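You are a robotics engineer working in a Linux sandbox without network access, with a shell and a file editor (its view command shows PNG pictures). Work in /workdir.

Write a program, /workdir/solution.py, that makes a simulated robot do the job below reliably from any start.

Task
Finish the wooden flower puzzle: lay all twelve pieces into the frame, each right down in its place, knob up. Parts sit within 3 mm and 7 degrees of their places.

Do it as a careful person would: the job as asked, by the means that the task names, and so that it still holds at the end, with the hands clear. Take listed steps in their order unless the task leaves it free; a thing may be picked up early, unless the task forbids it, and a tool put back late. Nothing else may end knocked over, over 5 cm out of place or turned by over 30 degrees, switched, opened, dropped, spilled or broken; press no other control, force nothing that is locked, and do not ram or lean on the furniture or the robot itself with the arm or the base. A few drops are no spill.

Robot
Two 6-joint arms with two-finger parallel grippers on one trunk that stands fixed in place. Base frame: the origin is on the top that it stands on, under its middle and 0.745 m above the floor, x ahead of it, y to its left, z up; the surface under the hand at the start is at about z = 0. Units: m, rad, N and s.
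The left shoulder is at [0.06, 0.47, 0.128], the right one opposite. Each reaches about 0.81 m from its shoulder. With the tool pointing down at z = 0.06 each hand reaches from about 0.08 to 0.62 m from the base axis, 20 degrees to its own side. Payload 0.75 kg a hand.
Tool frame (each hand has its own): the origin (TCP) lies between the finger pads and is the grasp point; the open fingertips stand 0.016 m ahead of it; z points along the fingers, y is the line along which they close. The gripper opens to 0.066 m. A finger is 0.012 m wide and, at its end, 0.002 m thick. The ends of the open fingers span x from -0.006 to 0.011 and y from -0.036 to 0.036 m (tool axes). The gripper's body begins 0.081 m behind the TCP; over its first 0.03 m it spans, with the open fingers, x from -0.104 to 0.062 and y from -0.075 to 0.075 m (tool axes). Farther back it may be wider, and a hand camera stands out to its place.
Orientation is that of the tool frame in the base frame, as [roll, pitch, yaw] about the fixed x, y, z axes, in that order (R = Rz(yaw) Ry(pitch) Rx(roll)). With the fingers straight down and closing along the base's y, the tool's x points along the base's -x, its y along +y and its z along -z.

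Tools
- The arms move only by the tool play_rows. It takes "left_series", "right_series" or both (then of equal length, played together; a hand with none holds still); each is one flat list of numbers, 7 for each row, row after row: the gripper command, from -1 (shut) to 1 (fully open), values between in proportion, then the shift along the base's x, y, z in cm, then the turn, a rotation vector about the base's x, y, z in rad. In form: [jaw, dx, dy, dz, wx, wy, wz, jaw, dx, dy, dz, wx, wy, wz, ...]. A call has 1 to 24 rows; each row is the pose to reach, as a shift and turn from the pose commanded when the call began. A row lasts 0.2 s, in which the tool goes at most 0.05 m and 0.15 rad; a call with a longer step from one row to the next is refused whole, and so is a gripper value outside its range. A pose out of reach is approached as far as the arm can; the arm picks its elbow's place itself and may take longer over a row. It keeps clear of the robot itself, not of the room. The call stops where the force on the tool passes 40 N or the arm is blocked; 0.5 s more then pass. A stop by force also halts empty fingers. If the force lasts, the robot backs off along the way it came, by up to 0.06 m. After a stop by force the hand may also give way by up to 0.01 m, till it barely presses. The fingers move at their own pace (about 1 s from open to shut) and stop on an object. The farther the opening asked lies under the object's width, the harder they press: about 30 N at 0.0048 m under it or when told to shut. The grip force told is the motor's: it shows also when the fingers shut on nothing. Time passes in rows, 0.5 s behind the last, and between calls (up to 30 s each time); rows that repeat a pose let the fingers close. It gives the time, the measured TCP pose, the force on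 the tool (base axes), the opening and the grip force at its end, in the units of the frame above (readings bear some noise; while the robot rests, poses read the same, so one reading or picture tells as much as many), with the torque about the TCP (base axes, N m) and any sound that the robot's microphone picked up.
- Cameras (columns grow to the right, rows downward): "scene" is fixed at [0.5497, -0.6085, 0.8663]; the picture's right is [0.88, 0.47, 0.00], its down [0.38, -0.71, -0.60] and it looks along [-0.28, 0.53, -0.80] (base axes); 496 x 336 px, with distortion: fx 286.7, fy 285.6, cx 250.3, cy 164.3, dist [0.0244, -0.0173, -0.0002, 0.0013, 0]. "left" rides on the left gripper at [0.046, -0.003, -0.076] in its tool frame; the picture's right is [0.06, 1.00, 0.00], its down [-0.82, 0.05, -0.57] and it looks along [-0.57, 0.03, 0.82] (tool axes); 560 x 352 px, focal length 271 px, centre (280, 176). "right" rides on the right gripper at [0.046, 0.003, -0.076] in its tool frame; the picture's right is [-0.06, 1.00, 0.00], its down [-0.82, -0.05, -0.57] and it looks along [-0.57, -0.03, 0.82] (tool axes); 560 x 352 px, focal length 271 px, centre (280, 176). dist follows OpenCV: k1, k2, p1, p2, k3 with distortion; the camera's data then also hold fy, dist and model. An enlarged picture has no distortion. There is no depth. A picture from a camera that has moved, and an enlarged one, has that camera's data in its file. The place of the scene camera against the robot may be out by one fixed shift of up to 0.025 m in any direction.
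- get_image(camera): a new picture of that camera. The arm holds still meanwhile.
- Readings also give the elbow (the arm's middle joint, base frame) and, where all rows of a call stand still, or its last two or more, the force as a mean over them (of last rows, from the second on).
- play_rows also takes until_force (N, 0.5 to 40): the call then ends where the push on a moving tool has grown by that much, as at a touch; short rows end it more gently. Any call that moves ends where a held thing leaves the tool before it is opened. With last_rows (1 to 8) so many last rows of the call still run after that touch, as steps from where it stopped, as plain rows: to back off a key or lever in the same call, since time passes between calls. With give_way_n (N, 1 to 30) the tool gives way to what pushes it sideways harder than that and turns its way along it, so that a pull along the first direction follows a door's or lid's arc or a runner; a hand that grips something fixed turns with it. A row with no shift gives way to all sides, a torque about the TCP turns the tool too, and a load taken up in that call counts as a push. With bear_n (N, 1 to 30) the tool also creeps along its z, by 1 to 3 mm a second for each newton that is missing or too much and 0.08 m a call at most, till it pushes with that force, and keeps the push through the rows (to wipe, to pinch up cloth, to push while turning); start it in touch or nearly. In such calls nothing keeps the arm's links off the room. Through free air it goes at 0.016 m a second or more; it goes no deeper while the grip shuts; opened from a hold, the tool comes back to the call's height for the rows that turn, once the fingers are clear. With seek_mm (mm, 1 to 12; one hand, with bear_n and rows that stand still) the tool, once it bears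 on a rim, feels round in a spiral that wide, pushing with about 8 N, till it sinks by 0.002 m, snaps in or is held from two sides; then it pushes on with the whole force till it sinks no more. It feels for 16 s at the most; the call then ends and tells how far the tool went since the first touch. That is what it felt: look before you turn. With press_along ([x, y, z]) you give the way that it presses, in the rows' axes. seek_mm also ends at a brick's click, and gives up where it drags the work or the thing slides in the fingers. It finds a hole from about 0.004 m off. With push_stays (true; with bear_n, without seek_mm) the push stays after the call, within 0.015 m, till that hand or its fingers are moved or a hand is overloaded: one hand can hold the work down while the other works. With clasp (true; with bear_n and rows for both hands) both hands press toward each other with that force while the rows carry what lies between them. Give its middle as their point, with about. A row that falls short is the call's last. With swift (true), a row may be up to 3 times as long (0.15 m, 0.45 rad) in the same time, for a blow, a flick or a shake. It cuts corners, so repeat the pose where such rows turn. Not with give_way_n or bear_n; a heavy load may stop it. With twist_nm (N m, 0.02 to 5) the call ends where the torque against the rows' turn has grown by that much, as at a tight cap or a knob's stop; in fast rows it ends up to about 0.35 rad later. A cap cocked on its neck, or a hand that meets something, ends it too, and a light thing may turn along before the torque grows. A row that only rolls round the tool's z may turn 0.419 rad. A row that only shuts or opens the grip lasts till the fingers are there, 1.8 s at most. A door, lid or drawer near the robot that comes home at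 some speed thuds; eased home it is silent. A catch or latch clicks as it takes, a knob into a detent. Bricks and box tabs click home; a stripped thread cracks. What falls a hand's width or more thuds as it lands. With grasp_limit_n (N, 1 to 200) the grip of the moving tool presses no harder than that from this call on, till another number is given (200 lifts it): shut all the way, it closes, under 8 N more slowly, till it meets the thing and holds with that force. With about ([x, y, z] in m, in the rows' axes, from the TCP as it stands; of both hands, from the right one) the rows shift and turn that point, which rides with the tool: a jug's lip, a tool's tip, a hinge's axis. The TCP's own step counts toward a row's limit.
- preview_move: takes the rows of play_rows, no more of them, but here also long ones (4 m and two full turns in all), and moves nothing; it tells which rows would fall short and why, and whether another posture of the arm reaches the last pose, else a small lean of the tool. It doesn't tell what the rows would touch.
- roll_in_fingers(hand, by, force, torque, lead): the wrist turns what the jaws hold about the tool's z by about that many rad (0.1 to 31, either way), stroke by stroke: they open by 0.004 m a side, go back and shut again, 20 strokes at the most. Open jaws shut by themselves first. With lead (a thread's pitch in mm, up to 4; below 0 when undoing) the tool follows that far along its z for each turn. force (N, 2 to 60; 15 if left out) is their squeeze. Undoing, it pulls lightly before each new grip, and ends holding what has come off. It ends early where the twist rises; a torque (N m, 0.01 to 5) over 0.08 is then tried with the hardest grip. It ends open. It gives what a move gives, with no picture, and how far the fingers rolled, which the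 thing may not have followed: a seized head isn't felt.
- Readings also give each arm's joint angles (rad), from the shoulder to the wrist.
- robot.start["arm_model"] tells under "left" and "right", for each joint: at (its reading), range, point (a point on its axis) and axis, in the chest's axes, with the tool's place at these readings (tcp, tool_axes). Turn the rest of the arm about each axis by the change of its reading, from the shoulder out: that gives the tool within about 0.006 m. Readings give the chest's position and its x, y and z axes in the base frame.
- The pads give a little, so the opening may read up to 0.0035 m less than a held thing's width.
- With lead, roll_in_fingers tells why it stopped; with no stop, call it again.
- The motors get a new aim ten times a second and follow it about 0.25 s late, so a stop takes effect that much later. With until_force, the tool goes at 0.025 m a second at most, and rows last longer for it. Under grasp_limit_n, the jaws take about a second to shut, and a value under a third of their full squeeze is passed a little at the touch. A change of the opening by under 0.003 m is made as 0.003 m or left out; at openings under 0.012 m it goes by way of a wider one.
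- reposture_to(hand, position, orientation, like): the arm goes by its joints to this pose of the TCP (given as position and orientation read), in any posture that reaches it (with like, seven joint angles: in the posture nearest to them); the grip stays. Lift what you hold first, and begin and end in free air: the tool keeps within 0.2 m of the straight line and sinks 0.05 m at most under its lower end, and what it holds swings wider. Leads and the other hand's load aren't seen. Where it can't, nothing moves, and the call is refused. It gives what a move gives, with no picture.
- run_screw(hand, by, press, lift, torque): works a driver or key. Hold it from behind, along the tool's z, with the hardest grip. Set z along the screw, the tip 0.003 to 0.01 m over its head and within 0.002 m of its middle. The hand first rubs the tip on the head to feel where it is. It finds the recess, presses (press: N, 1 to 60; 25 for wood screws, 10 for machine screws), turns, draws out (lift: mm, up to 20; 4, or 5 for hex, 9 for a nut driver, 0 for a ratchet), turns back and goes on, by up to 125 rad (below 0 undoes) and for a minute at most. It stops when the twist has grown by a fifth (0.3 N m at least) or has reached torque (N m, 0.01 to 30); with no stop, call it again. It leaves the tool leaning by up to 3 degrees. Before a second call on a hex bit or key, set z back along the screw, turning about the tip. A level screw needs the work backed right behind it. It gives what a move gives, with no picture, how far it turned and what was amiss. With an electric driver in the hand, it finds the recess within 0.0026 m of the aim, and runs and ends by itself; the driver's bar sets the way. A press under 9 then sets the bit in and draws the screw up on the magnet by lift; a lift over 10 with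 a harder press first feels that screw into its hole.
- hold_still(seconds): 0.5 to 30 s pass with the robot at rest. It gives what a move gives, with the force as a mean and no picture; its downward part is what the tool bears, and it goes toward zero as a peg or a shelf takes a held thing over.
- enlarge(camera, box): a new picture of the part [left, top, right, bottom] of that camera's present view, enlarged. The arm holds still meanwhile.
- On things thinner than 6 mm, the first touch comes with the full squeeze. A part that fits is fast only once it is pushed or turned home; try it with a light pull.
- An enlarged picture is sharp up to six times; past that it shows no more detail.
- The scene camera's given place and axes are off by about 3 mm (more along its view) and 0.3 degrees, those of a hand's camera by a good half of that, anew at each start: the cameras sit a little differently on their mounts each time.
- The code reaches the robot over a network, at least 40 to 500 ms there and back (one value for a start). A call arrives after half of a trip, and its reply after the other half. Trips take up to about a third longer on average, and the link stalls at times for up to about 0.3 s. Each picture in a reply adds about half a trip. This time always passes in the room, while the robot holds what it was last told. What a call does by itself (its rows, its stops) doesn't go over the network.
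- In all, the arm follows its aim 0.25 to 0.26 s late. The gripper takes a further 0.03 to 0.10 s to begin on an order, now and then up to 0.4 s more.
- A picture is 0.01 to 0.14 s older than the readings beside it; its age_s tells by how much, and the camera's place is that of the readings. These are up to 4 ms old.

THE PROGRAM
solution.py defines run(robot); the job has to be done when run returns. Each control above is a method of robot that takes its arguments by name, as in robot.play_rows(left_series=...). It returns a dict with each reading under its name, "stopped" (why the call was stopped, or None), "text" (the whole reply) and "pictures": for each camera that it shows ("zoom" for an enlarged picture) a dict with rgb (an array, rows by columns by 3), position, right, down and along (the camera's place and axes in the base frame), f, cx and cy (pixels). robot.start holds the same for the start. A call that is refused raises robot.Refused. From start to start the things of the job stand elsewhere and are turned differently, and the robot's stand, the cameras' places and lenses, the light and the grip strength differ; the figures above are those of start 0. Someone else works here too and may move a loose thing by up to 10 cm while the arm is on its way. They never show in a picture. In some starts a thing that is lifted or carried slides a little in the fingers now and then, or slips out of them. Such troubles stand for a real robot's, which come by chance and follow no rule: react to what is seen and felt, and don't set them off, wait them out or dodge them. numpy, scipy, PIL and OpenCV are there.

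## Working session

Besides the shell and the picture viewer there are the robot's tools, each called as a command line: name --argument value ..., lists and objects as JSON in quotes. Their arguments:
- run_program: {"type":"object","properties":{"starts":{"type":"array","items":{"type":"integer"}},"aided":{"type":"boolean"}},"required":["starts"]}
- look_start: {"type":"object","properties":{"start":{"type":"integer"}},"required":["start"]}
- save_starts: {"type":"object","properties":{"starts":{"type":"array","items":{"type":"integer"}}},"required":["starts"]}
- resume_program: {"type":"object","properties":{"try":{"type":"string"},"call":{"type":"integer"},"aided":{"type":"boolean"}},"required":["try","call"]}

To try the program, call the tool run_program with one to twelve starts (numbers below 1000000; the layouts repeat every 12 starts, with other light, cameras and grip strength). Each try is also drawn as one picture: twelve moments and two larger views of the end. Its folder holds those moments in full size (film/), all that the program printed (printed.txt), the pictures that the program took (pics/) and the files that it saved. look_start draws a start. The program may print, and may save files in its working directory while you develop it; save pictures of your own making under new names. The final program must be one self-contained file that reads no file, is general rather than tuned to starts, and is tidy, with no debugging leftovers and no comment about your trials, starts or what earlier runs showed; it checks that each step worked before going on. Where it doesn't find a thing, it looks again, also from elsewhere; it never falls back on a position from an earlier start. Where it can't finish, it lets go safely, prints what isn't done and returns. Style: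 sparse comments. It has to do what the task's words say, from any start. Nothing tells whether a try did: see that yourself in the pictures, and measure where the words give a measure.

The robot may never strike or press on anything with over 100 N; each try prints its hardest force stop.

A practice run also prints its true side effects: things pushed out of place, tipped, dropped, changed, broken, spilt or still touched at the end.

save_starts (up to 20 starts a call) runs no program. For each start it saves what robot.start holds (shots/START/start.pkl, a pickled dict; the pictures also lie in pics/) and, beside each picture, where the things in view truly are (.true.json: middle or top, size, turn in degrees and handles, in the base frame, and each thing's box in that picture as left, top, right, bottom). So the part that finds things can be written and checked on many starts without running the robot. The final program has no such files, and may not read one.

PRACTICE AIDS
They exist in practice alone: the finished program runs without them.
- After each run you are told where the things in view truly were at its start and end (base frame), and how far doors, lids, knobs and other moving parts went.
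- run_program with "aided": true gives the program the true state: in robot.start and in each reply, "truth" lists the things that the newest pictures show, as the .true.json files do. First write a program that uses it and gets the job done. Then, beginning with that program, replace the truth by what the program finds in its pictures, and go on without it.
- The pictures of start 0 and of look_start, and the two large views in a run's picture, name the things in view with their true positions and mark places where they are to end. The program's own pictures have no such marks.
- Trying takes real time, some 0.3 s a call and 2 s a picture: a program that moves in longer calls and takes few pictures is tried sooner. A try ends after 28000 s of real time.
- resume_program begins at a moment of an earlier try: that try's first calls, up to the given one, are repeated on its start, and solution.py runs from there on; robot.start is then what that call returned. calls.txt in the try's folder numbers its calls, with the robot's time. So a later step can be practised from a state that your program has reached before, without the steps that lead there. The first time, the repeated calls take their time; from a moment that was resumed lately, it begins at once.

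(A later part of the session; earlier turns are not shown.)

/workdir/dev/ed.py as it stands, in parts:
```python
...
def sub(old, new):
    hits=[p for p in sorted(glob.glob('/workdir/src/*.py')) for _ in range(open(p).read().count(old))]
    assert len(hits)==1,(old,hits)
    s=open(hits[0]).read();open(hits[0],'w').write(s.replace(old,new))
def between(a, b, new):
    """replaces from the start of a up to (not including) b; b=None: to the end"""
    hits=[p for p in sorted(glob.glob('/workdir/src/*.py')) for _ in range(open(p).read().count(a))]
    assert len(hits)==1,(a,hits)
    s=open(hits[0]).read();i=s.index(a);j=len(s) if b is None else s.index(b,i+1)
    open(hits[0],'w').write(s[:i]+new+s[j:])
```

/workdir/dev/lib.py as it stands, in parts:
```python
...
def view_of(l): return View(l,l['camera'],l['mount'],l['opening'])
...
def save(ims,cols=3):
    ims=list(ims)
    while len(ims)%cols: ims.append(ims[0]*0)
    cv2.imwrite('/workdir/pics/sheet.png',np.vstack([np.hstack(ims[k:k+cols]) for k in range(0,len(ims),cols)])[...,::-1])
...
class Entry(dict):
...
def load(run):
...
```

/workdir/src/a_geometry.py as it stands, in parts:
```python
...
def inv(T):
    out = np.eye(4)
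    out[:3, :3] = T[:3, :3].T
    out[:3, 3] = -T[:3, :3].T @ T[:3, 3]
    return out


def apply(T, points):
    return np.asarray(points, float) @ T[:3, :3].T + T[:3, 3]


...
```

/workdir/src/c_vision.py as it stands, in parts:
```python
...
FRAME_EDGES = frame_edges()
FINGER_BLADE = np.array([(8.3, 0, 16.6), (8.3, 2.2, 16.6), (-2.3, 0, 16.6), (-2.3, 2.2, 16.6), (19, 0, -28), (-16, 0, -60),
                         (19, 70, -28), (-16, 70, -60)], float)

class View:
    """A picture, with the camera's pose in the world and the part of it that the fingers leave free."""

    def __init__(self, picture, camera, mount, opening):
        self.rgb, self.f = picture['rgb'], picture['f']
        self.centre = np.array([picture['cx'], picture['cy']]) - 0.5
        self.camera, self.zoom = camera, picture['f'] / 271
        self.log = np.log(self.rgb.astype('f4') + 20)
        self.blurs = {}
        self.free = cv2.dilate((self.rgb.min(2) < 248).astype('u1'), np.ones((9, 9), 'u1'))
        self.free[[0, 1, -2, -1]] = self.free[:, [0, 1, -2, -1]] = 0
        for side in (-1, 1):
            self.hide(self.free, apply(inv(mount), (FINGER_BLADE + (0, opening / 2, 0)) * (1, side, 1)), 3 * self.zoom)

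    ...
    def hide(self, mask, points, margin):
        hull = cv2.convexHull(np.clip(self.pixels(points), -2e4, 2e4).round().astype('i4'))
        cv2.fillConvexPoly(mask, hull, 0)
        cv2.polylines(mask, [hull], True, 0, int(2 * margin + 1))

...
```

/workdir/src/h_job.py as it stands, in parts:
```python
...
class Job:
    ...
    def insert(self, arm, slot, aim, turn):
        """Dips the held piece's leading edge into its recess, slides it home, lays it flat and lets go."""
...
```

```bash
cd /workdir; cat src/h_job.py
```

```text
# ---------------------------------------------------------------- lowering a piece


class Descent:
    """Lowers a held piece onto a goal in small steps, steering by the readings. The long joints keep their line only
    while they move, so the fine steering is left to the wrist."""

    def __init__(self, arm, kind, held, goal):
        self.arm, self.kind, self.held, self.goal = arm, kind, held, goal
        self.out = unit(goal[:2, 3] - arm.points[1, :2])
        self.aside = outward(self.out)
        self.free_forces = []

    @property
    def error(self):
        return difference(self.arm.tool @ self.held @ SOLE, self.goal @ SOLE)

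    @property
    def height(self):
        return self.error[2]

    @property
    def load(self):
        return self.arm.upward_force - np.median(self.free_forces[-5:])

    def outward_trim(self):
        return -0.5 * (self.error[:2] @ self.out) * self.out

    def side_trim(self):
        """The shift across the arm and the turn that are still needed, each large enough to get past friction."""
        errors = np.array([self.error[:2] @ self.aside, self.error[5] * self.kind.radius])
        aside, turn = -np.sign(errors) * np.maximum(0.9 * np.abs(errors), (0.35, 0.002 * self.kind.radius)) * (np.abs(errors) > 0.25)
        return np.r_[aside * self.aside, turn / self.kind.radius]

    def approach(self, height):
        """Through free air, with the whole arm."""
        for _ in range(30):
            trim, tilt = self.side_trim(), self.error[3:5]
            self.arm.nudge((*(trim[:2] + self.outward_trim()), -2.5), (*(-0.7 * tilt * (np.hypot(*tilt) > 0.012)), trim[2]))
            trace(self, 'a')
            if self.free_forces and self.load > 9:
                raise Setback('the piece met something on its way down')
            self.free_forces.append(self.arm.upward_force)
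            if self.height < height and len(self.free_forces) > 2:
                return

    def trim(self):
        for _ in range(5):
            if np.linalg.norm(self.side_trim() * (1, 1, self.kind.radius)) > 0.45:
                self.arm.swivel([self.side_trim()])
                trace(self, 't')

    def lower(self, clear, end):
        """Goes down to a height, or till the piece bears on something. Above the height `clear` it can't."""
        for _ in range(40):
            before = self.height
            if before < end or self.load > (8 if before > clear else 3):
                return
            self.arm.nudge((*(-0.4 * self.error[:2] * (self.load < 2) - 0.15 * self.out), -1.3))
            trace(self, 'l')
            if clear < self.height < before - 0.5:
                self.free_forces.append(self.arm.upward_force)

    def press(self, load=3.0):
        for _ in range(12):
            if self.load < load:
                self.arm.nudge((*(-0.3 * self.out), -1.3))
                trace(self, 'p')

    def slide(self, way):
        """Swings the piece along, till its leading edge meets the wall of the recess."""
        for _ in range(5):
            if self.error[:2] @ way < 1.0:
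                self.arm.swivel([(*(1.4 * way), 0)])
                trace(self, 's')
                self.press(1.5)

    def level(self, lead):
        """Lets the piece down flat, about a point of its leading edge."""
        steps = int(np.hypot(*self.error[3:5]) / 0.03 + 0.6)
        turn = np.r_[-self.error[3:5] / max(steps, 1), 0]
        for _ in range(steps):
            tool = self.arm.tool
            shift = np.cross(turn, tool[:3, 3] - apply(tool @ self.held, lead))
            self.arm.nudge(shift + (0, 0, 0.7 * np.clip(self.load - 3, -2, 6)), turn)
            trace(self, 'v')

    def rub(self, radius):
        """Rubs the piece round in a circle, so that it finds its recess."""
        ring = polar(radius, np.arange(0, 361, 40))
        turns = 0.4 * radius / self.kind.radius * np.sin(np.pi / 2 * np.arange(len(ring)))
        self.arm.swivel([*np.c_[ring, turns], np.zeros(3)])
        trace(self, 'r')

    def ease(self):
        """Takes most of the load off."""
        for _ in range(4):
            if self.load > 1.5:
                self.arm.nudge((0, 0, 1.2))
                trace(self, 'e')



# ---------------------------------------------------------------- the job

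HALVES = [0, 0, 280, 176], [280, 0, 560, 176]
MOST_TRIES = 12


class Job:
    def __init__(self, robot):
        self.arms = [Arm(robot, 'right'), Arm(robot, 'left')]
        self.scene, self.active = Scene(), None
        self.load, self.held = None, None
        self.survey_turns = [0.0, -0.9, 0.9, -1.8, 0.0, 1.8, -0.4]
        self.calibrated = self.reviewed = False

    # ------------------------------------------------------------ getting about

    def park(self, arm):
        self.go(arm, hand_pose((280, arm.sign * 400, 220), 0))

    def use(self, arm):
        if self.active not in (None, arm):
            self.park(self.active)
        self.active = arm

    def go(self, arm, T):
        """Goes to a tool pose by way of the travelling height."""
        here = arm.tool
        near = distance(here, T) < 12 and np.linalg.norm(rotvec(T @ inv(here))) < 0.2
        way = [] if near else [aloft(S) for S in (here, T) if S[2, 3] < TRAVEL_HEIGHT - 10]
        arm.move(*[S for S in way if arm.joints_for(S, 0.0) is not None], T)

    def go_and_look(self, arm, target, height, turn=0.0, aside=0.0):
        """A view of a target from a pose in reach, beside the fingers or between them."""
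        radial = arm.bearing(target)
        for back in (0, 30, -30, 60, 100, 150):
            for yaw, lean in ((radial + turn, 0), (radial, 0), (radial, 0.2), (radial, -0.2), (radial, 0.35)):
                along = np.array([np.cos(yaw), np.sin(yaw)])
                spot = target[:2, 3] + along * (10 - back - lean * (height - 20)) + aside * outward(along)
                T = hand_pose((*spot, height), yaw, lean)
                if arm.joints_for(T, 0.08) is not None and nearness(arm, T) < 15:
                    self.go(arm, T)
                    return arm.look()
        raise Setback('that spot is out of reach')

    def nearest_arm(self, T):
        return min(self.arms, key=lambda arm: np.linalg.norm(T[:2, 3] - arm.points[1, :2]) - 80 * (arm is self.active))

    # ------------------------------------------------------------ looking round

    def search_frame(self, arm):
        """Returns a view that shows the frame, and its fit."""
        for x, y, yaw in ((350, 90, -1.57), (300, 60, -0.6), (380, 170, -1.2), (250, 80, -1.0), (330, 30, -2.0), (300, 200, -1.3),
                          (240, 120, -2.2), (450, 180, -1.6)):
            T = hand_pose((x, arm.sign * y, 240), arm.sign * yaw, 0.1)
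            if arm.joints_for(T) is None:
                continue
            self.go(arm, T)
            for box in (None, [130, 0, 430, 189]):
                view, edges = arm.look(box), self.scene.edges()
                found = find_frame(view, edges)
                if found.score < 0.45 and self.scene.frame is not None:
                    found = best_of([found, refit_frame(view, edges, self.scene.frame, 40 * view.zoom)])
                note('search', round(found.score, 2), found.count)
                if found.score > (0.35 if self.calibrated else 0.42) and found.count > 200:
                    return view, found
        raise Setback('the frame was not found')

    def sight_frame(self, arm, count):
        """Adds sightings of the frame from several poses to the calibration; returns its largest misfit."""
        scene, wanted = self.scene, len(arm.sightings) + count
        self.use(arm)
        view, found = self.search_frame(arm)
        arm.sightings.append((arm.q, inv(found.T) @ view.camera))
        scene.frame, misfit = calibrate(self.arms, found.T)
        way = scene.frame[:2, 3] - arm.points[1, :2]
        spot = scene.frame[:2, 3] - unit(way) * max(20, np.linalg.norm(way) - 490)
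        for turn, height, aside in ((1.3, 130, 0), (2.5, 100, 30), (0, 90, -30), (-1.3, 150, -20), (-2.5, 110, 20),
                                    (0.7, 170, 10), (-0.7, 100, 0), (-1.9, 160, 0), (1.9, 160, 0)):
            T = hand_pose((*(spot + aside * outward(unit(way))), height), arm.bearing(scene.frame) - arm.sign * turn)
            if len(arm.sightings) < wanted and arm.joints_for(T) is not None:
                self.go(arm, T)
                view = arm.look()
                found = refit_frame(view, scene.edges(), scene.frame)
                if found.score > 0.45 and found.count > 120:
                    arm.sightings.append((arm.q, inv(found.T) @ view.camera))
                    scene.frame, misfit = calibrate(self.arms, scene.frame)
        note('sighted', arm.side, len(arm.sightings), round(misfit, 2), scene.frame[:3, 3], arm.offset * 1e3)
        return misfit if len(arm.sightings) >= wanted - count // 3 else np.inf

    def calibrate(self):
        """The first arm looks again at the end, which tells whether the frame lay still all the while."""
        for arm in self.arms:
            arm.sightings, arm.offset, arm.mount = [], np.zeros(6), arm.read_mount
            self.park(arm)
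        if any(self.sight_frame(arm, count) > 3.0 for arm, count in zip(self.arms * 2, (6, 6, 1))):
            raise Setback('the views of the frame do not agree')
        self.calibrated = True

    def in_hand(self, arm):
        return self.load and Piece(self.load.kind, arm.tool @ self.held, 1.0)

    def locate_frame(self, arm, view):
        """Updates the frame's pose from a view, or else by a search from above. True if the view sufficed."""
        if self.scene.track([view], self.in_hand(arm)):
            return True
        self.scene.move_frame(levelled(self.search_frame(arm)[1].T, FRAME_HEIGHT))
        return False

    def survey(self, arm, turn):
        self.use(arm)
        for x, y in ((220, 170), (380, 170), (460, 300), (370, 330), (330, 480), (200, 300)) + ((300, 40), (400, 70)) * (turn != 0):
            T = hand_pose((x, arm.sign * y, 240), arm.sign * turn, -0.1)
            if arm.joints_for(T) is not None:
                self.go(arm, T)
                self.scene.spot_pieces(arm.look())
        note('survey', [(p.kind.name, float(round(p.trust, 2)), p.T[:2, 3].round().tolist()) for p in self.scene.loose])

    def inspect(self, arm, piece):
        """Measures a piece from close by."""
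        scene = self.scene
        for turn in (0.0, 1.0, -1.0):
            view, sunk = self.go_and_look(arm, piece.T, TRAVEL_HEIGHT, turn), scene.over_frame(piece.T)
            if sunk and not self.locate_frame(arm, view):
                continue
            guess = fit_piece(view, piece.kind, piece.T, sunk)
            kind, found = identify(view, piece.kind.paint, piece.T[:3, 3], sunk, 25)
            if trust_in(piece.kind, guess) > trust_in(kind, found) - 0.1 * sunk:
                kind, found = piece.kind, guess
            if found.score > 0.27:
                view = arm.look(box_round_piece(view, kind, found.T))
                found = best_of([fit_piece(view, kind, found.T, sunk), search_piece(view, kind, found.T[:3, 3], sunk, 8)]
                                + ([fit_in_recess(view, kind, found.T)] if sunk else []))
            note('inspect', kind.name, round(found.score, 2), found.count, found.T is not None and difference(found.T, piece.T) * K)
            if found.score > 0.42 and not scene.is_seated(kind, found.T):
                piece.kind, piece.T, piece.trust = kind, found.T, 1.0
                scene.loose = [p for p in scene.loose if p is piece or distance(p.T, piece.T) > 22]
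                return
        scene.loose.remove(piece)
        scene.dismissed.append(piece.T)
        scene.spot_pieces(self.go_and_look(arm, piece.T, 220))
        raise Setback(f'the {piece.kind.name} is not where it was')

    def check(self, slot):
        """Looks closely at a filled slot, and at other unchecked ones in sight. A piece that isn't right down in its
        place counts as loose again."""
        scene, doubts, best = self.scene, 0, Fit(slot.filled, 0.35)
        arm = self.nearest_arm(scene.frame @ slot.place)
        self.use(arm)
        for turn, aside in ((0, -45), (0, 45), (1.2, -45), (-1.2, 45), (1.2, 45), (-1.2, -45)):
            whole = self.go_and_look(arm, scene.frame @ slot.place, 105, turn, aside)
            if not self.locate_frame(arm, whole):
                continue
            for other in scene.unchecked():
                T = scene.frame @ other.filled
                if whole.sees(apply(T, lift(border(other.kind, np.eye(4))))).mean() < (0.5 if other is slot else 0.85):
                    continue
                view = scene.masked(arm.look(box_round_piece(whole, other.kind, T)), scene.frame, but=other)
                found = fit_in_recess(view.but(camera=inv(scene.frame) @ view.camera), other.kind, other.filled)
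                misfit = other.misfit(found.T) if found.score > 0.4 and found.count > 35 else None
                note('check' + '!' * (other is slot), other.kind.name, scene.slots.index(other), misfit and round(misfit, 2), round(found.score, 2), found.count, round(view.zoom, 1), found.T is not None and twist(inv(other.place) @ found.T) * K)
                if misfit is not None and misfit < 1:
                    scene.seat(other, found.T)
                elif other is slot:
                    doubts, best = doubts + (2 if misfit and misfit > 1.5 else 1), best_of([best, found])
            if slot.checked:
                return
            if doubts > 3:
                break
        slot.filled = best.T
        scene.unseat(slot)

    # ------------------------------------------------------------ handling

    def pick(self, arm, piece, grasp):
        """Takes a piece by its knob."""
        scene, kind, arm.jaw = self.scene, piece.kind, PICK_OPENING
        self.go(arm, piece.T @ pose((0, 0, 32)) @ grasp)
        for height in (32, 0):
            target = piece.T @ pose((0, 0, height)) @ grasp
            arm.move(raised(target, 3), pace=10)
            arm.settle(target, 3 if height else 1.5)
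            view = arm.look(box_round_piece(arm.sight(), kind, piece.T))
            found = fit_piece(view, kind, piece.T, scene.over_frame(piece.T), 4.0 if height else 2.0, (3, 3, 2, 0.05, 0.05, 0.05))
            note('pick', height, round(found.score, 2), found.count, twist(inv(piece.T) @ found.T) * K, twist(inv(arm.tool) @ target) * K)
            if found.score < 0.33:
                raise Setback(f'the {kind.name} is not under the hand')
            piece.T = found.T
        arm.settle(piece.T @ grasp, 2.0)
        self.held = inv(arm.tool) @ piece.T
        self.held[1, 3] = -self.held[1, 2] * GRIP_HEIGHT
        scene.doubt_neighbours(piece.T)
        self.reviewed = False
        arm.grip(0)
        if not arm.holds_knob:
            raise Setback('the fingers missed the knob')
        self.load = piece
        scene.loose.remove(piece)
        arm.move(piece.T @ pose((0, 0, 15)) @ grasp, aloft(piece.T @ grasp), pace=15)

    def measure_held(self, arm):
        """Measures how the piece sits in the fingers."""
        kind, T, sight = self.load.kind, arm.tool @ self.held, arm.sight()
        if not arm.holds_knob:
            raise Setback(f'the {kind.name} slipped out')
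        points = apply(T, lift(walk(shrunk(kind.outline, -5), 3)[0]))
        view = arm.look(box_round(sight, points[sight.sees(points)] if sight.sees(points).any() else points))
        face, stages, spread = piece_edges(kind, knob=False), narrowing(3 * view.f / 105), (3, 3, 3, 0.06, 0.06, 0.1)
        found = fit([view], face, T, stages, spread)
        if found.score < 0.5:
            slipped = [T @ pose((0, 0, z), (0, 0, yaw)) for z in (-7, -3, 0, 4) for yaw in np.linspace(-0.4, 0.4, 9)]
            starts = slide(view, face, slipped, view.f / 13, round(view.f / 250, 1))[:5]
            found = best_of([found] + [fit([view], face, S, stages, spread) for S in starts])
        new = inv(arm.tool) @ found.T
        note('held', round(found.score, 2), found.count, 'change', twist(inv(self.held) @ new) * K, 'knob', apply(new, (0, 0, GRIP_HEIGHT)), 'axis', new[:2, 2] * 1e3)
        if found.score < 0.33:
            raise Setback(f'the {kind.name} does not show in the fingers')
        self.held = new

    def hover(self, arm, place):
        """Brings the held piece over a place in the frame, and measures both."""
        for _ in range(3):
            before = self.scene.frame @ place
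            self.go(arm, raised(before, 45) @ inv(self.held))
            self.measure_held(arm)
            if self.locate_frame(arm, arm.look()) and distance(before, self.scene.frame @ place) < 12:
                return
        raise Setback('the frame does not show under the piece')

    def line_up(self, arm, place):
        """Brings the held piece close over a place in the frame; returns the descent that goes on from there."""
        scene = self.scene
        for last in (False, False, True):
            self.hover(arm, place)
            for height in (45, 31):
                arm.move(raised(scene.frame @ place, height) @ inv(self.held), pace=10)
            descent = Descent(arm, self.load.kind, self.held, scene.frame @ place)
            descent.approach(20)
            self.measure_held(arm)
            tracked = scene.track([arm.look(box) for box in HALVES], self.in_hand(arm))
            descent.held, descent.goal = self.held, scene.frame @ place
            if last or tracked and np.hypot(*descent.error[:2]) < 4 and np.linalg.norm(descent.error[3:]) < 0.06:
                return descent

    def insert(self, arm, slot, aim, turn):
        """Dips the held piece's leading edge into its recess, slides it home, lays it flat and lets go."""
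        scene, kind = self.scene, slot.kind
        for _ in range(3):
            descent = self.line_up(arm, aim @ kind.entry @ turn)
            self.enter(descent, aim, turn)
            trace(descent, None)
            if descent.height < 4.5:
                break
        descent.ease()
        trace(descent, None)
        slot.filled = levelled(inv(scene.frame) @ arm.tool @ self.held, slot.place[2, 3])
        scene.doubt_neighbours(scene.frame @ slot.place)
        self.release(arm)

    def enter(self, descent, aim, turn):
        kind, place = descent.kind, self.scene.frame @ aim
        descent.trim()
        descent.lower(10, 5)
        descent.goal = place @ turn
        descent.slide(place[:2, :2] @ kind.lead)
        descent.level(apply(inv(turn), (*(kind.lead * (kind.outline @ kind.lead).max()), -THICKNESS)))
        descent.press()
        for radius in (2.0, 3.0):
            if descent.height > 2.5:
                descent.rub(radius)
                descent.press()

    def set_down(self, arm, T):
        """Stands the held piece on whatever is under T."""
        self.go(arm, raised(T, 45) @ inv(self.held))
        arm.move(raised(T, 31) @ inv(self.held), pace=10)
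        descent = Descent(arm, self.load.kind, self.held, T)
        descent.approach(18)
        descent.lower(12, -30)
        descent.ease()
        trace(descent, None)
        self.scene.loose.append(self.in_hand(arm))
        self.release(arm)

    def release(self, arm):
        self.load = None
        arm.grip(RELEASE_OPENING)
        arm.rise(35)
        arm.jaw = OPEN

    def recover(self):
        """Empties the hand and takes it up. A piece that it has lost is looked for."""
        arm, piece = self.active, self.load
        if piece and arm.holds_knob:
            try:
                return self.set_down(arm, piece.T)
            except Setback as setback:
                print(f'Setback: {setback}')
        if arm.jaw == 0:
            self.release(arm)
        self.load = None
        if arm.tool[2, 3] < TRAVEL_HEIGHT - 10:
            arm.rise(TRAVEL_HEIGHT - arm.tool[2, 3])
        if piece:
            arm.jaw = OPEN
            self.scene.spot_pieces(self.go_and_look(arm, arm.tool, 200))

    # ------------------------------------------------------------ the course of the job

    def transfer(self, piece, slot, aside=False):
        """Takes a piece to its slot or, if need be, to a rest on the way there."""
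        scene, kind = self.scene, slot.kind
        _, arm, second = Planner(self.arms, scene).route(piece, slot)
        self.use(arm)
        self.inspect(arm, piece)
        if piece.kind is not kind:
            return
        planner = Planner(self.arms, scene)
        costs, turns = planner.direct(arm, piece, slot)
        direct = FORBIDDEN if aside else min(costs.min(), FORBIDDEN)
        note('=====', kind.name, scene.slots.index(slot), arm.side, round(costs.min(), 2), second and second.side, aside, np.degrees([TURNS[costs.argmin()], LEANS[costs.argmin()]]))
        if second or direct == FORBIDDEN:
            cost, grasp, rest = planner.stopover(piece, slot, arm, second or arm)
            if cost + 0.5 * HANDOVER < direct:
                rest = inv(scene.frame) @ rest
                self.pick(arm, piece, GRASPS[grasp])
                self.hover(arm, rest)
                return self.set_down(arm, scene.frame @ rest)
        grasp = costs.argmin()
        slot.tried.append((arm, TURNS[grasp] + turns[grasp]))
        if direct == FORBIDDEN:
            raise Setback(f'no grasp takes the {kind.name} to its place')
        self.pick(arm, piece, GRASPS[grasp])
        aim, room = scene.aim(slot)
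        note('aim', twist(inv(slot.place) @ aim) * K, round(room, 2))
        self.insert(arm, slot, aim, flat(0, 0, turns[grasp]))

    def next_pair(self):
        """Pieces that lie on the frame come first, the flower's middle after its petals."""
        scene, planner = self.scene, Planner(self.arms, self.scene)
        lying = [piece.kind for piece in scene.on_frame()]
        for kind in sorted(KINDS, key=lambda kind: kind not in lying):
            if kind is MIDDLE and scene.empty(PETAL):
                continue
            for piece, slot in planner.pairs(kind):
                if len(slot.tried) < MOST_TRIES:
                    return piece, slot

    def fill(self, piece, slot):
        """Takes a piece to its slot, or first makes room for it there."""
        scene = self.scene
        cover = scene.covering(piece, slot)
        if cover:
            self.transfer(cover, scene.empty(cover.kind)[0], aside=True)
        elif scene.neighbours(slot) and len(slot.tried) % 2 == 0 and scene.aim(slot)[1] < (0.4 if slot.tried else 0.1):
            note('INTRUDER', scene.slots.index(slot), scene.slots.index(scene.intruder(slot)), scene.aim(slot)[1])
            slot.tried.append((None, 0.0))
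            scene.unseat(scene.intruder(slot))
        else:
            self.transfer(piece, slot)

    def search(self):
        """Looks for missing pieces, also in the slots that they were to go in."""
        scene, turn = self.scene, self.survey_turns.pop(0)
        for arm in sorted(self.arms, key=lambda arm: arm is not self.active):
            self.survey(arm, turn)
        scene.loose += [Piece(slot.kind, scene.frame @ slot.place, 0.3) for slot in scene.empty() if slot.tried]

    def step(self):
        """Does the next thing that needs doing. False if there is none."""
        scene = self.scene
        if not self.calibrated:
            self.calibrate()
        elif scene.unchecked():
            self.check(min(scene.unchecked(), key=lambda slot: distance(scene.frame @ slot.place, self.active.tool)))
        elif pair := self.next_pair():
            self.fill(*pair)
        elif self.survey_turns and any(len(slot.tried) < MOST_TRIES for slot in scene.empty()):
            self.search()
        elif not self.reviewed:
            self.reviewed = True
            for slot in scene.slots:
                slot.checked = False
        else:
            return False
        return True

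    def run(self):
        for _ in range(150):
            try:
                if not self.step():
                    break
            except Setback as setback:
                print(f'Setback: {setback}')
                note('SETBACK', setback)
                try:
                    if self.active:
                        self.recover()
                except Setback as setback:
                    print(f'Setback: {setback}')
        try:
            self.use(None)
        except Setback as setback:
            print(f'Setback: {setback}')
        left = [slot.kind.name for slot in self.scene.slots if not slot.checked]
        print('Not done: ' + ', '.join(left) if left else 'All twelve pieces lie in their places.')


def run(robot):
    Job(robot).run()
```

```bash
cd /workdir; cat dev/hooks.py dev/build.sh dev/ed.py dev/lib.py dev/v10.py dev/evheld.py dev/v9.py; ls dev runs | head -100
```

```text
import pickle, traceback, sys, time, os
np.set_printoptions(precision=1,suppress=True,linewidth=220)
K=np.array([1,1,1,1e3,1e3,1e3])
LOG=[];NOTES=open('notes.txt','w');JOB=[];CLOCK=[0];TRUTH=[None];LOGF=open('log.pkl','wb');T0=time.time()
def note(*a): print(f'[{len(LOG)} {CLOCK[0]:.0f}s]',*a,file=NOTES,flush=True)
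TR=[]
def trace(d,tag):
    if tag is None:
        note('descent',' '.join(TR),'| tilt',d.error[3:5]*1e3);TR.clear();return
    e=d.error;w=getattr(d,'way',d.out);TR.append(f'{tag}({e[:2]@w:.1f} {e[:2]@outward(w):.1f} z{e[2]:.1f} y{e[5]*1e3:.0f} t{-e[3:5]@outward(w)*1e3:.0f} F{d.load if d.free_forces else 0:.0f})')
class Spy:
    def __init__(s,robot): s.robot=robot;s.start=robot.start;s.Refused=robot.Refused;s.n=0
    def __getattr__(s,name):
        def call(**k):
            r=getattr(s.robot,name)(**k);s.n+=1
            if name in('get_image','enlarge'): TRUTH[0]=r.get('truth')
            return r
        return call
_look=Arm.look
def look(self,box=None):
    v=_look(self,box);j=JOB[0];f=sys._getframe(1)
    while f.f_code.co_name in('go_and_look','<listcomp>'): f=f.f_back
    LOG.append(0)
    pickle.dump(dict(tag=f.f_code.co_name,side=self.side,png=cv2.imencode('.png',v.rgb)[1].tobytes(),f=v.f,cx=v.centre[0]+.5,cy=v.centre[1]+.5,camera=v.camera,mount=self.mount,opening=self.opening,q=self.q.copy(),tool=self.tool,
      frame=j.scene.frame,filled=[s.filled for s in j.scene.slots],held=j.held,load=j.load and j.load.kind.name,loose=[(p.kind.name,p.T,p.trust) for p in j.scene.loose],truth=TRUTH[0],call=self.robot.n,time=CLOCK[0]),LOGF);LOGF.flush()
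    return v
Arm.look=look
_read=Arm.read
def read(self,reply):
    CLOCK[0]=reply['time'];_read(self,reply)
    if reply.get('stopped') or 'out of reach' in reply.get('text',''): note('STOP',reply['text'][:700].replace('\n',' '))
    for line in reply.get('text','').split('\n'):
        if 'thud' in line or 'sound' in line.lower(): note('SOUND',line[:200])
Arm.read=read
_enter=Job.enter
def enter(self,d,aim,turn):
    d.way=(self.scene.frame@aim)[:2,:2]@d.kind.lead;TR.clear()
    TR.append(f'way{np.degrees(np.arctan2(d.way@d.aside,d.way@d.out)):.0f} cam{np.degrees(np.arctan2(-d.arm.tool[:2,0]@d.aside,-d.arm.tool[:2,0]@d.out)):.0f}')
    _enter(self,d,aim,turn)
Job.enter=enter
def run(robot):
    JOB.append(Job(Spy(robot)))
    try: JOB[0].run()
    finally: note('END cpu',round(time.process_time()),'real',round(time.time()-T0),'calls',JOB[0].arms[0].robot.n)
#!/bin/bash
cd /workdir && cat src/[a-h]_*.py dev/hooks.py > solution.py && python -m py_compile solution.py && echo built
import glob
def sub(old, new):
    hits=[p for p in sorted(glob.glob('/workdir/src/*.py')) for _ in range(open(p).read().count(old))]
    assert len(hits)==1,(old,hits)
    s=open(hits[0]).read();open(hits[0],'w').write(s.replace(old,new))
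def between(a, b, new):
    """replaces from the start of a up to (not including) b; b=None: to the end"""
    hits=[p for p in sorted(glob.glob('/workdir/src/*.py')) for _ in range(open(p).read().count(a))]
    assert len(hits)==1,(a,hits)
    s=open(hits[0]).read();i=s.index(a);j=len(s) if b is None else s.index(b,i+1)
    open(hits[0],'w').write(s[:i]+new+s[j:])
import sys,glob,pickle,time,json
K=None
def note(*a): pass
def trace(*a): pass
exec(''.join(open(f).read() for f in sorted(glob.glob('/workdir/src/[a-h]_*.py'))))
K=np.array([1,1,1,1e3,1e3,1e3])
np.set_printoptions(precision=2,suppress=True,linewidth=170)
def view_of(l): return View(l,l['camera'],l['mount'],l['opening'])
def draw(view,edges,T,img=None,col=(255,0,0),k=1):
    img=cv2.resize(view.rgb,None,fx=k,fy=k,interpolation=cv2.INTER_CUBIC) if img is None else img
    C=inv(view.camera)@T
    e=edges(inv(C)[:3,3]) if callable(edges) else edges
    for p in view.pixels(apply(C,e.first)):
        if np.abs(p).max()<5000: cv2.circle(img,tuple((((p+.5)*k-.5)*16).round().astype(int)),12,col,-1,cv2.LINE_AA,4)
    return img
def kind_of(name): return next(k for k in KINDS if k.name in name)
def scene_of(l):
    s=Scene();s.frame=l['frame']
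    for slot,f in zip(s.slots,l['filled']): slot.filled=f
    s.loose=[Piece(kind_of(n),T,t) for n,T,t in l['loose']]
    return s
def save(ims,cols=3):
    ims=list(ims)
    while len(ims)%cols: ims.append(ims[0]*0)
    cv2.imwrite('/workdir/pics/sheet.png',np.vstack([np.hstack(ims[k:k+cols]) for k in range(0,len(ims),cols)])[...,::-1])
def agree_draw(view,edges,T,k=2,img=None,sigma=0.8,reach=2):
    img=cv2.resize(view.rgb,None,fx=k,fy=k,interpolation=cv2.INTER_CUBIC) if img is None else img
    C=inv(view.camera)@T;m=seen_from(edges,C)
    r=responses(view,m,C,reach,sigma)
    if r is None: return img
    seen,X,across,offsets,resp=r
    off,q=nearest_peaks(offsets,resp,reach)
    a=q*np.exp(-(off/sigma)**2)
    for p,aa,qq in zip(view.pixels(X),a,q):
        col=(0,255,0) if aa>0.45 else (0,0,255) if qq>0.45 else (255,0,0)
        cv2.circle(img,tuple((((p+.5)*k-.5)*16).round().astype(int)),24,col,-1,cv2.LINE_AA,4)
    return img
class Entry(dict):
    def __missing__(s,k):
        if k=='rgb': return cv2.imdecode(np.frombuffer(s['png'],'u1'),1)
        raise KeyError(k)
def load(run):
    if not run.startswith('runs'): run=glob.glob(f'/workdir/runs/{run}')[0]
    out=[];f=open(run+'/log.pkl','rb')
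    while True:
        try: e=pickle.load(f)
        except Exception: return out
        if isinstance(e,tuple): return e[2]
        out.append(Entry(e))
import sys;sys.path.insert(0,'dev')
from lib import *
ims=[];cache_={}
for a in sys.argv[1:]:
    run,i=a.split(':');i=int(i)
    if run not in cache_: cache_={run:load(run)}
    l=cache_[run][i];v=view_of(l)
    im=cv2.resize(((v.rgb/255.)**.6*255).astype('u1'),None,fx=1.75,fy=1.75,interpolation=cv2.INTER_CUBIC)
    m=cv2.resize(v.free,None,fx=1.75,fy=1.75,interpolation=cv2.INTER_NEAREST)
    cv2.drawContours(im,cv2.findContours(m,cv2.RETR_LIST,cv2.CHAIN_APPROX_NONE)[0],-1,(0,255,255),1)
    print(a,l['tag'],l['side'],l['opening'],v.zoom,twist(l['mount'])[:3]);ims.append(im)
save(ims,2)
import sys;sys.path.insert(0,'dev')
from lib import *
D=pickle.load(open('dev/held.pkl','rb'))
R=[];prev=None;t0=time.time();rng=np.random.default_rng(0);bad=0;n=0
for r,i,first,l,_ in D:
    l=Entry(l);kind=kind_of(l['load']);v=view_of(l)
    prior=l['held'] if first or prev is None else prev
    f=fit_in_fingers(v,kind,l['tool']@prior,l['tool'])
    if f.T is None: print('none',r,i);continue
    new=inv(l['tool'])@f.T
    ch=twist(inv(prior)@new)*K
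    R.append((first,f.score,abs(ch[2]),np.hypot(*ch[3:5]),np.hypot(*ch[:2])))
    if (f.score<0.42 or abs(ch[2])>3 or np.hypot(*ch[3:5])>70 or (not first and (abs(ch[2])>1.5 or np.hypot(*ch[3:5])>45))): print(r,i,first,kind.name,round(f.score,2),f.count,ch.round(1))
    prev=new
    if first and len(sys.argv)>1:
        g=pose((0,0,13));dz=rng.uniform(0,8);tip=rng.normal()*.06;yaw=rng.normal()*.1
        wrong=f.T@g@pose((rng.normal(),rng.normal(),dz),tip*f.T[:3,:3].T@l['tool'][:3,1]+(0,0,yaw))@inv(g)
        f2=fit_in_fingers(v,kind,wrong,l['tool']);n+=1
        e=twist(inv(f.T)@f2.T)*K if f2.T is not None else np.ones(6)*99
        if np.abs(e[:3]).max()>1.5 or np.abs(e[3:]).max()>50: bad+=1;print('   slip',r,i,kind.name,np.round([dz,tip,yaw],2),round(f.score,2),round(f2.score,2),e.round(1))
R=np.array(R);print(bad,n)
for fl in (1,0):
    x=R[R[:,0]==fl];print('first' if fl else 'later',len(x),'score',np.percentile(x[:,1],[1,10,50]),'dz',np.percentile(x[:,2],[50,90,99]),'tilt',np.percentile(x[:,3],[50,90,99]),'xy',np.percentile(x[:,4],[50,90,99]),round(time.time()-t0))
import sys;sys.path.insert(0,'dev')
from lib import *
D=pickle.load(open('dev/held.pkl','rb'));ims=[]
for a in sys.argv[1:]:
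  for r,i,first,l,_ in D:
    if f'{r}:{i}'!=a: continue
    l=Entry(l);kind=kind_of(l['load']);v=view_of(l)
    f=fit_in_fingers(v,kind,l['tool']@l['held'],l['tool'])
    m=piece_edges(kind,knob=False,held=True)
    im=agree_draw(v,m,f.T,k=3)
    im=draw(v,m,l['tool']@l['held'],im,(255,255,255),3)
    print(a,f.score,f.count,v.zoom)
    ims.append(im[300:800])
save(ims,1)
dev:
base0.py
build.sh
cal0.pkl
cal11.pkl
checks.pkl
dk.py
ds.py
ed.py
evchecks.py
evheld.py
exp_prev.py
geo1.pkl
geo1.py
geo2.pkl
geo2.py
geo3.py
held.pkl
hooks.py
kin0.py
lib.py
mkchecks.py
mkheld.py
mos.py
p1.py
p2.py
p3.py
plot.py
reach.py
sheet.py
sm.py
t1.py
t10.py
t11.py
t12.py
t13.py
t14.py
t15.py
t16.py
t17.py
t18.py
t19.py
t2.py
t20.py
t21.py
t22.py
t23.py
t24.py
t25.py
t3.py
t4.py
t5.py
t6.pkl
t6.py
t7.pkl
t7.py
t8.pkl
t8.py
t9.py
tpl_green.pkl
tpl_orange.pkl
tpl_yellow.pkl
v0.py
v1.py
v10.py
v2.py
v3.py
v4.py
v5.py
v6.py
v7.py
v8.py
v9.py
x_arc.py
x_collect.py
x_down.py
x_head.py
x_ins1.py
x_ins2.py
x_loop.py
x_raw.py
x_rep.py
x_rub.py
x_side.py
x_stiff.py
x_tiny.py

runs:
002_start1
003_start0
004_start11
004_start8
005_start11
006_start0
006_start11
007_start11
007_start3
008_start11
008_start3
009_start0
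```

```bash
cd /workdir; ls runs | tail -12; cat > dev/t26.py <<'E'
import sys;sys.path.insert(0,'dev')
from lib import *
L=load('025_start5')
for i,l in enumerate(L[:90]): print(i,l['tag'],l['side'],round(l['opening'],1),round(l['f']/271,1),l['load'],end=' | ')
E
python dev/t26.py
```

```text
021_start4
022_start4
023_start0
023_start1
024_start0
024_start1
025_start10
025_start2
025_start3
025_start4
025_start5
025_start9
0 search_frame right 66.0 1.0 None | 1 sight_frame right 66.0 1.0 None | 2 sight_frame right 66.0 1.0 None | 3 sight_frame right 66.0 1.0 None | 4 sight_frame right 66.0 1.0 None | 5 sight_frame right 66.0 1.0 None | 6 search_frame left 66.0 1.0 None | 7 sight_frame left 66.0 1.0 None | 8 sight_frame left 66.0 1.0 None | 9 sight_frame left 66.0 1.0 None | 10 sight_frame left 66.0 1.0 None | 11 sight_frame left 66.0 1.0 None | 12 search_frame right 66.0 1.0 None | 13 survey right 66.0 1.0 None | 14 survey right 66.0 1.0 None | 15 survey right 66.0 1.0 None | 16 survey right 66.0 1.0 None | 17 survey right 66.0 1.0 None | 18 survey right 66.0 1.0 None | 19 survey left 66.0 1.0 None | 20 survey left 66.0 1.0 None | 21 survey left 66.0 1.0 None | 22 survey left 66.0 1.0 None | 23 survey left 66.0 1.0 None | 24 survey left 66.0 1.0 None | 25 inspect left 66.0 1.0 None | 26 inspect left 66.0 3.5 None | 27 pick left 36.1 2.2 None | 28 pick left 36.1 1.8 None | 29 measure_held left 10.6 1.9 large leaf | 30 hover left 10.6 1.0 large leaf | 31 measure_held left 10.6 1.9 large leaf | 32 line_up left 10.6 2.0 large leaf | 33 line_up left 10.6 2.0 large leaf | 34 check left 65.8 1.0 None | 35 check left 65.8 2.5 None | 36 check left 65.8 1.0 None | 37 check left 65.8 2.4 None | 38 inspect right 66.0 1.0 None | 39 inspect right 66.0 2.5 None | 40 pick right 36.1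 2.4 None | 41 pick right 36.1 2.1 None | 42 measure_held right 10.6 2.5 long leaf | 43 hover right 10.6 1.0 long leaf | 44 measure_held right 10.6 2.5 long leaf | 45 line_up right 10.6 2.0 long leaf | 46 line_up right 10.6 2.0 long leaf | 47 check left 65.8 1.0 None | 48 check left 65.8 3.6 None | 49 inspect left 65.8 1.0 None | 50 inspect left 65.8 2.2 None | 51 pick left 35.9 1.9 None | 52 pick left 35.9 1.5 None | 53 measure_held left 10.1 2.3 stalk | 54 hover left 10.1 1.0 stalk | 55 measure_held left 10.1 2.3 stalk | 56 line_up left 10.1 2.0 stalk | 57 line_up left 10.1 2.0 stalk | 58 check left 66.0 1.0 None | 59 check left 66.0 2.2 None | 60 check left 66.0 1.0 None | 61 check left 66.0 1.9 None | 62 check left 66.0 1.0 None | 63 check left 66.0 2.5 None | 64 inspect right 66.0 1.0 None | 65 inspect right 66.0 2.0 None | 66 pick right 36.1 1.8 None | 67 pick right 36.1 1.5 None | 68 measure_held right 9.9 1.5 stalk | 69 hover right 9.9 1.0 stalk | 70 measure_held right 9.9 1.5 stalk | 71 line_up right 9.9 2.0 stalk | 72 line_up right 9.9 2.0 stalk | 73 measure_held right 9.9 1.5 stalk | 74 hover right 9.9 1.0 stalk | 75 measure_held right 9.9 1.5 stalk | 76 line_up right 9.9 2.0 stalk | 77 line_up right 9.9 2.0 stalk | 78 check right 66.0 1.0 None | 79 check right 66.0 2.0 None | 80 check right 66.0 1.0 None | 81 check right 66.0 2.2 None | 82 inspect right 66.0 1.0 None | 83 inspect right 66.0 2.0 None | 84 pick right 36.1 1.5 None | 85 inspect left 66.0 1.0 None | 86 inspect left 66.0 1.9 None | 87 pick left 36.1 1.7 None | 88 pick left 36.1 1.3 None | 89 measure_held left 10.3 1.3 stalk | 
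```

```bash
cd /workdir; cat > dev/t26.py <<'E'
import sys;sys.path.insert(0,'dev')
from lib import *
L=load('025_start5')
out={}
for side in('left','right'):
  for lo,hi in((9,11.5),(65,67)):
    S=[l for l in L if l['side']==side and lo<l['opening']<hi and l['f']<280]
    A=np.array([l['rgb'] for l in S]).astype('f4')
    out[side,lo]=(np.percentile(A,80,axis=0),S[0]['mount'],np.median([l['opening'] for l in S]),dict(S[0]))
    print(side,lo,len(S))
pickle.dump(out,open('dev/fingers.pkl','wb'))
E
python dev/t26.py
cat > dev/v11.py <<'E'
import sys;sys.path.insert(0,'dev')
from lib import *
D=pickle.load(open('dev/fingers.pkl','rb'));ims=[]
for (side,lo),(img,mount,op,l) in D.items():
    l=Entry(l);l['opening']=op;v=view_of(l)
    v2=View(dict(rgb=img.astype('u1')//2,f=l['f'],cx=l['cx'],cy=l['cy']),l['camera'],mount,op)
    im=cv2.resize(((img/255.)**.6*255).astype('u1'),None,fx=1.75,fy=1.75,interpolation=cv2.INTER_CUBIC)
    m=cv2.resize(v2.free,None,fx=1.75,fy=1.75,interpolation=cv2.INTER_NEAREST)
    cv2.drawContours(im,cv2.findContours(m,cv2.RETR_LIST,cv2.CHAIN_APPROX_NONE)[0],-1,(0,255,255),1)
    ims.append(im)
save(ims,2)
E
python dev/v11.py
```

```text
left 9 8
left 65 37
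right 9 13
right 65 58
```

View /workdir/pics/sheet.png

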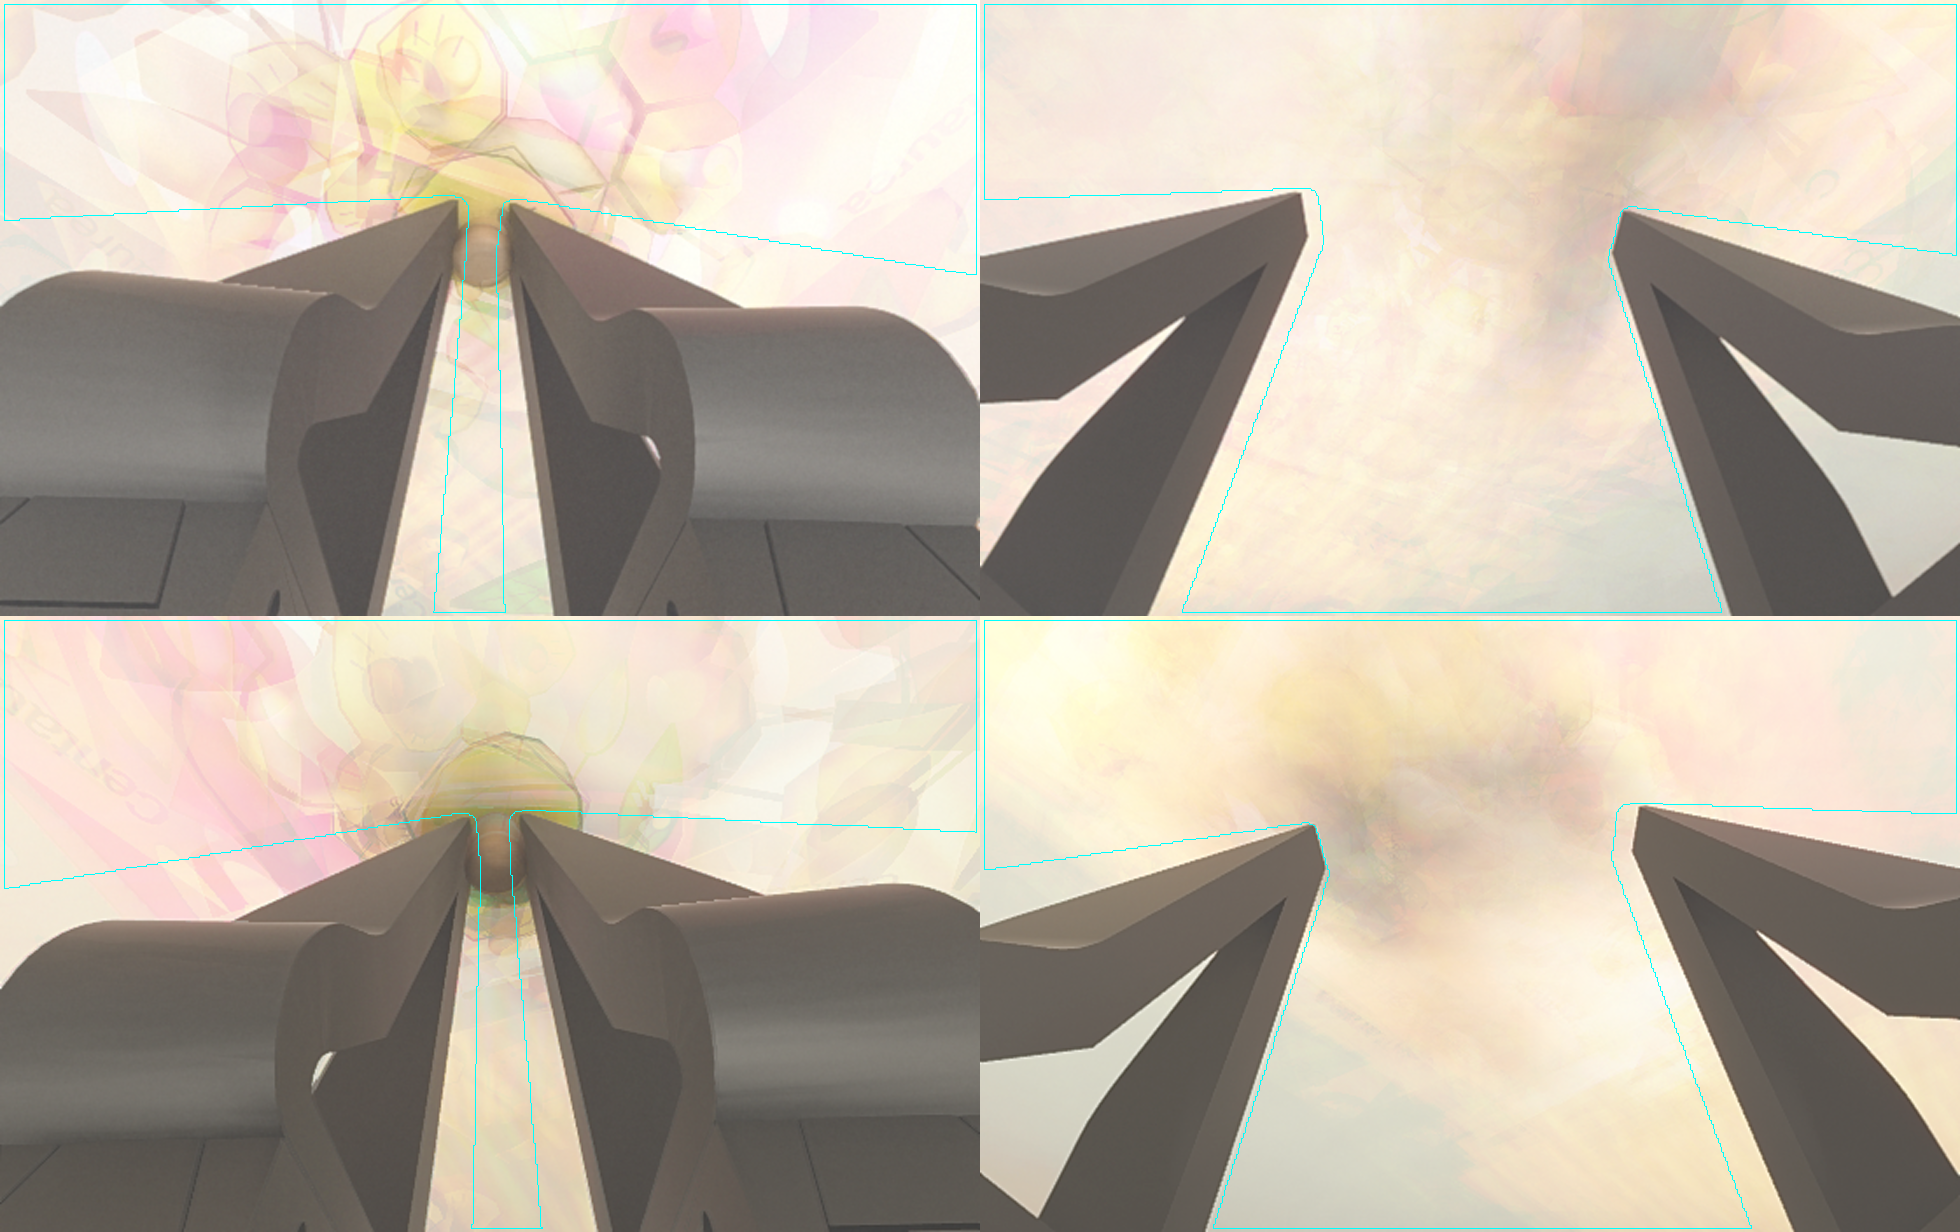

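```bash
cd /workdir; cat > dev/e1.py <<'E'
import sys;sys.path.insert(0,'dev')
from ed import *
between("FINGER_BLADE = np","class View:",'''FINGER_PARTS = [np.array([(8.3, 0, 16.6), (8.3, 2.2, 16.6), (-2.3, 0, 16.6), (19.5, 23, -34), (-28, 5.5, -50), (-28, 70, -50)]),
                np.array([(22.5, 8, -39), (22.5, 70, -39), (-28, 70, -50), (-28, 20, -50)])]


''')
sub('''        for side in (-1, 1):
            self.hide(self.free, apply(inv(mount), (FINGER_BLADE + (0, opening / 2, 0)) * (1, side, 1)), 3 * self.zoom)''',
'''        for part, side in product(FINGER_PARTS, (-1, 1)):
            self.hide(self.free, apply(inv(mount), (part + (0, opening / 2, 0)) * (1, side, 1)), 3.5 * self.zoom)''')
E
python dev/e1.py; python dev/v11.py
```

```text
(no output)
```

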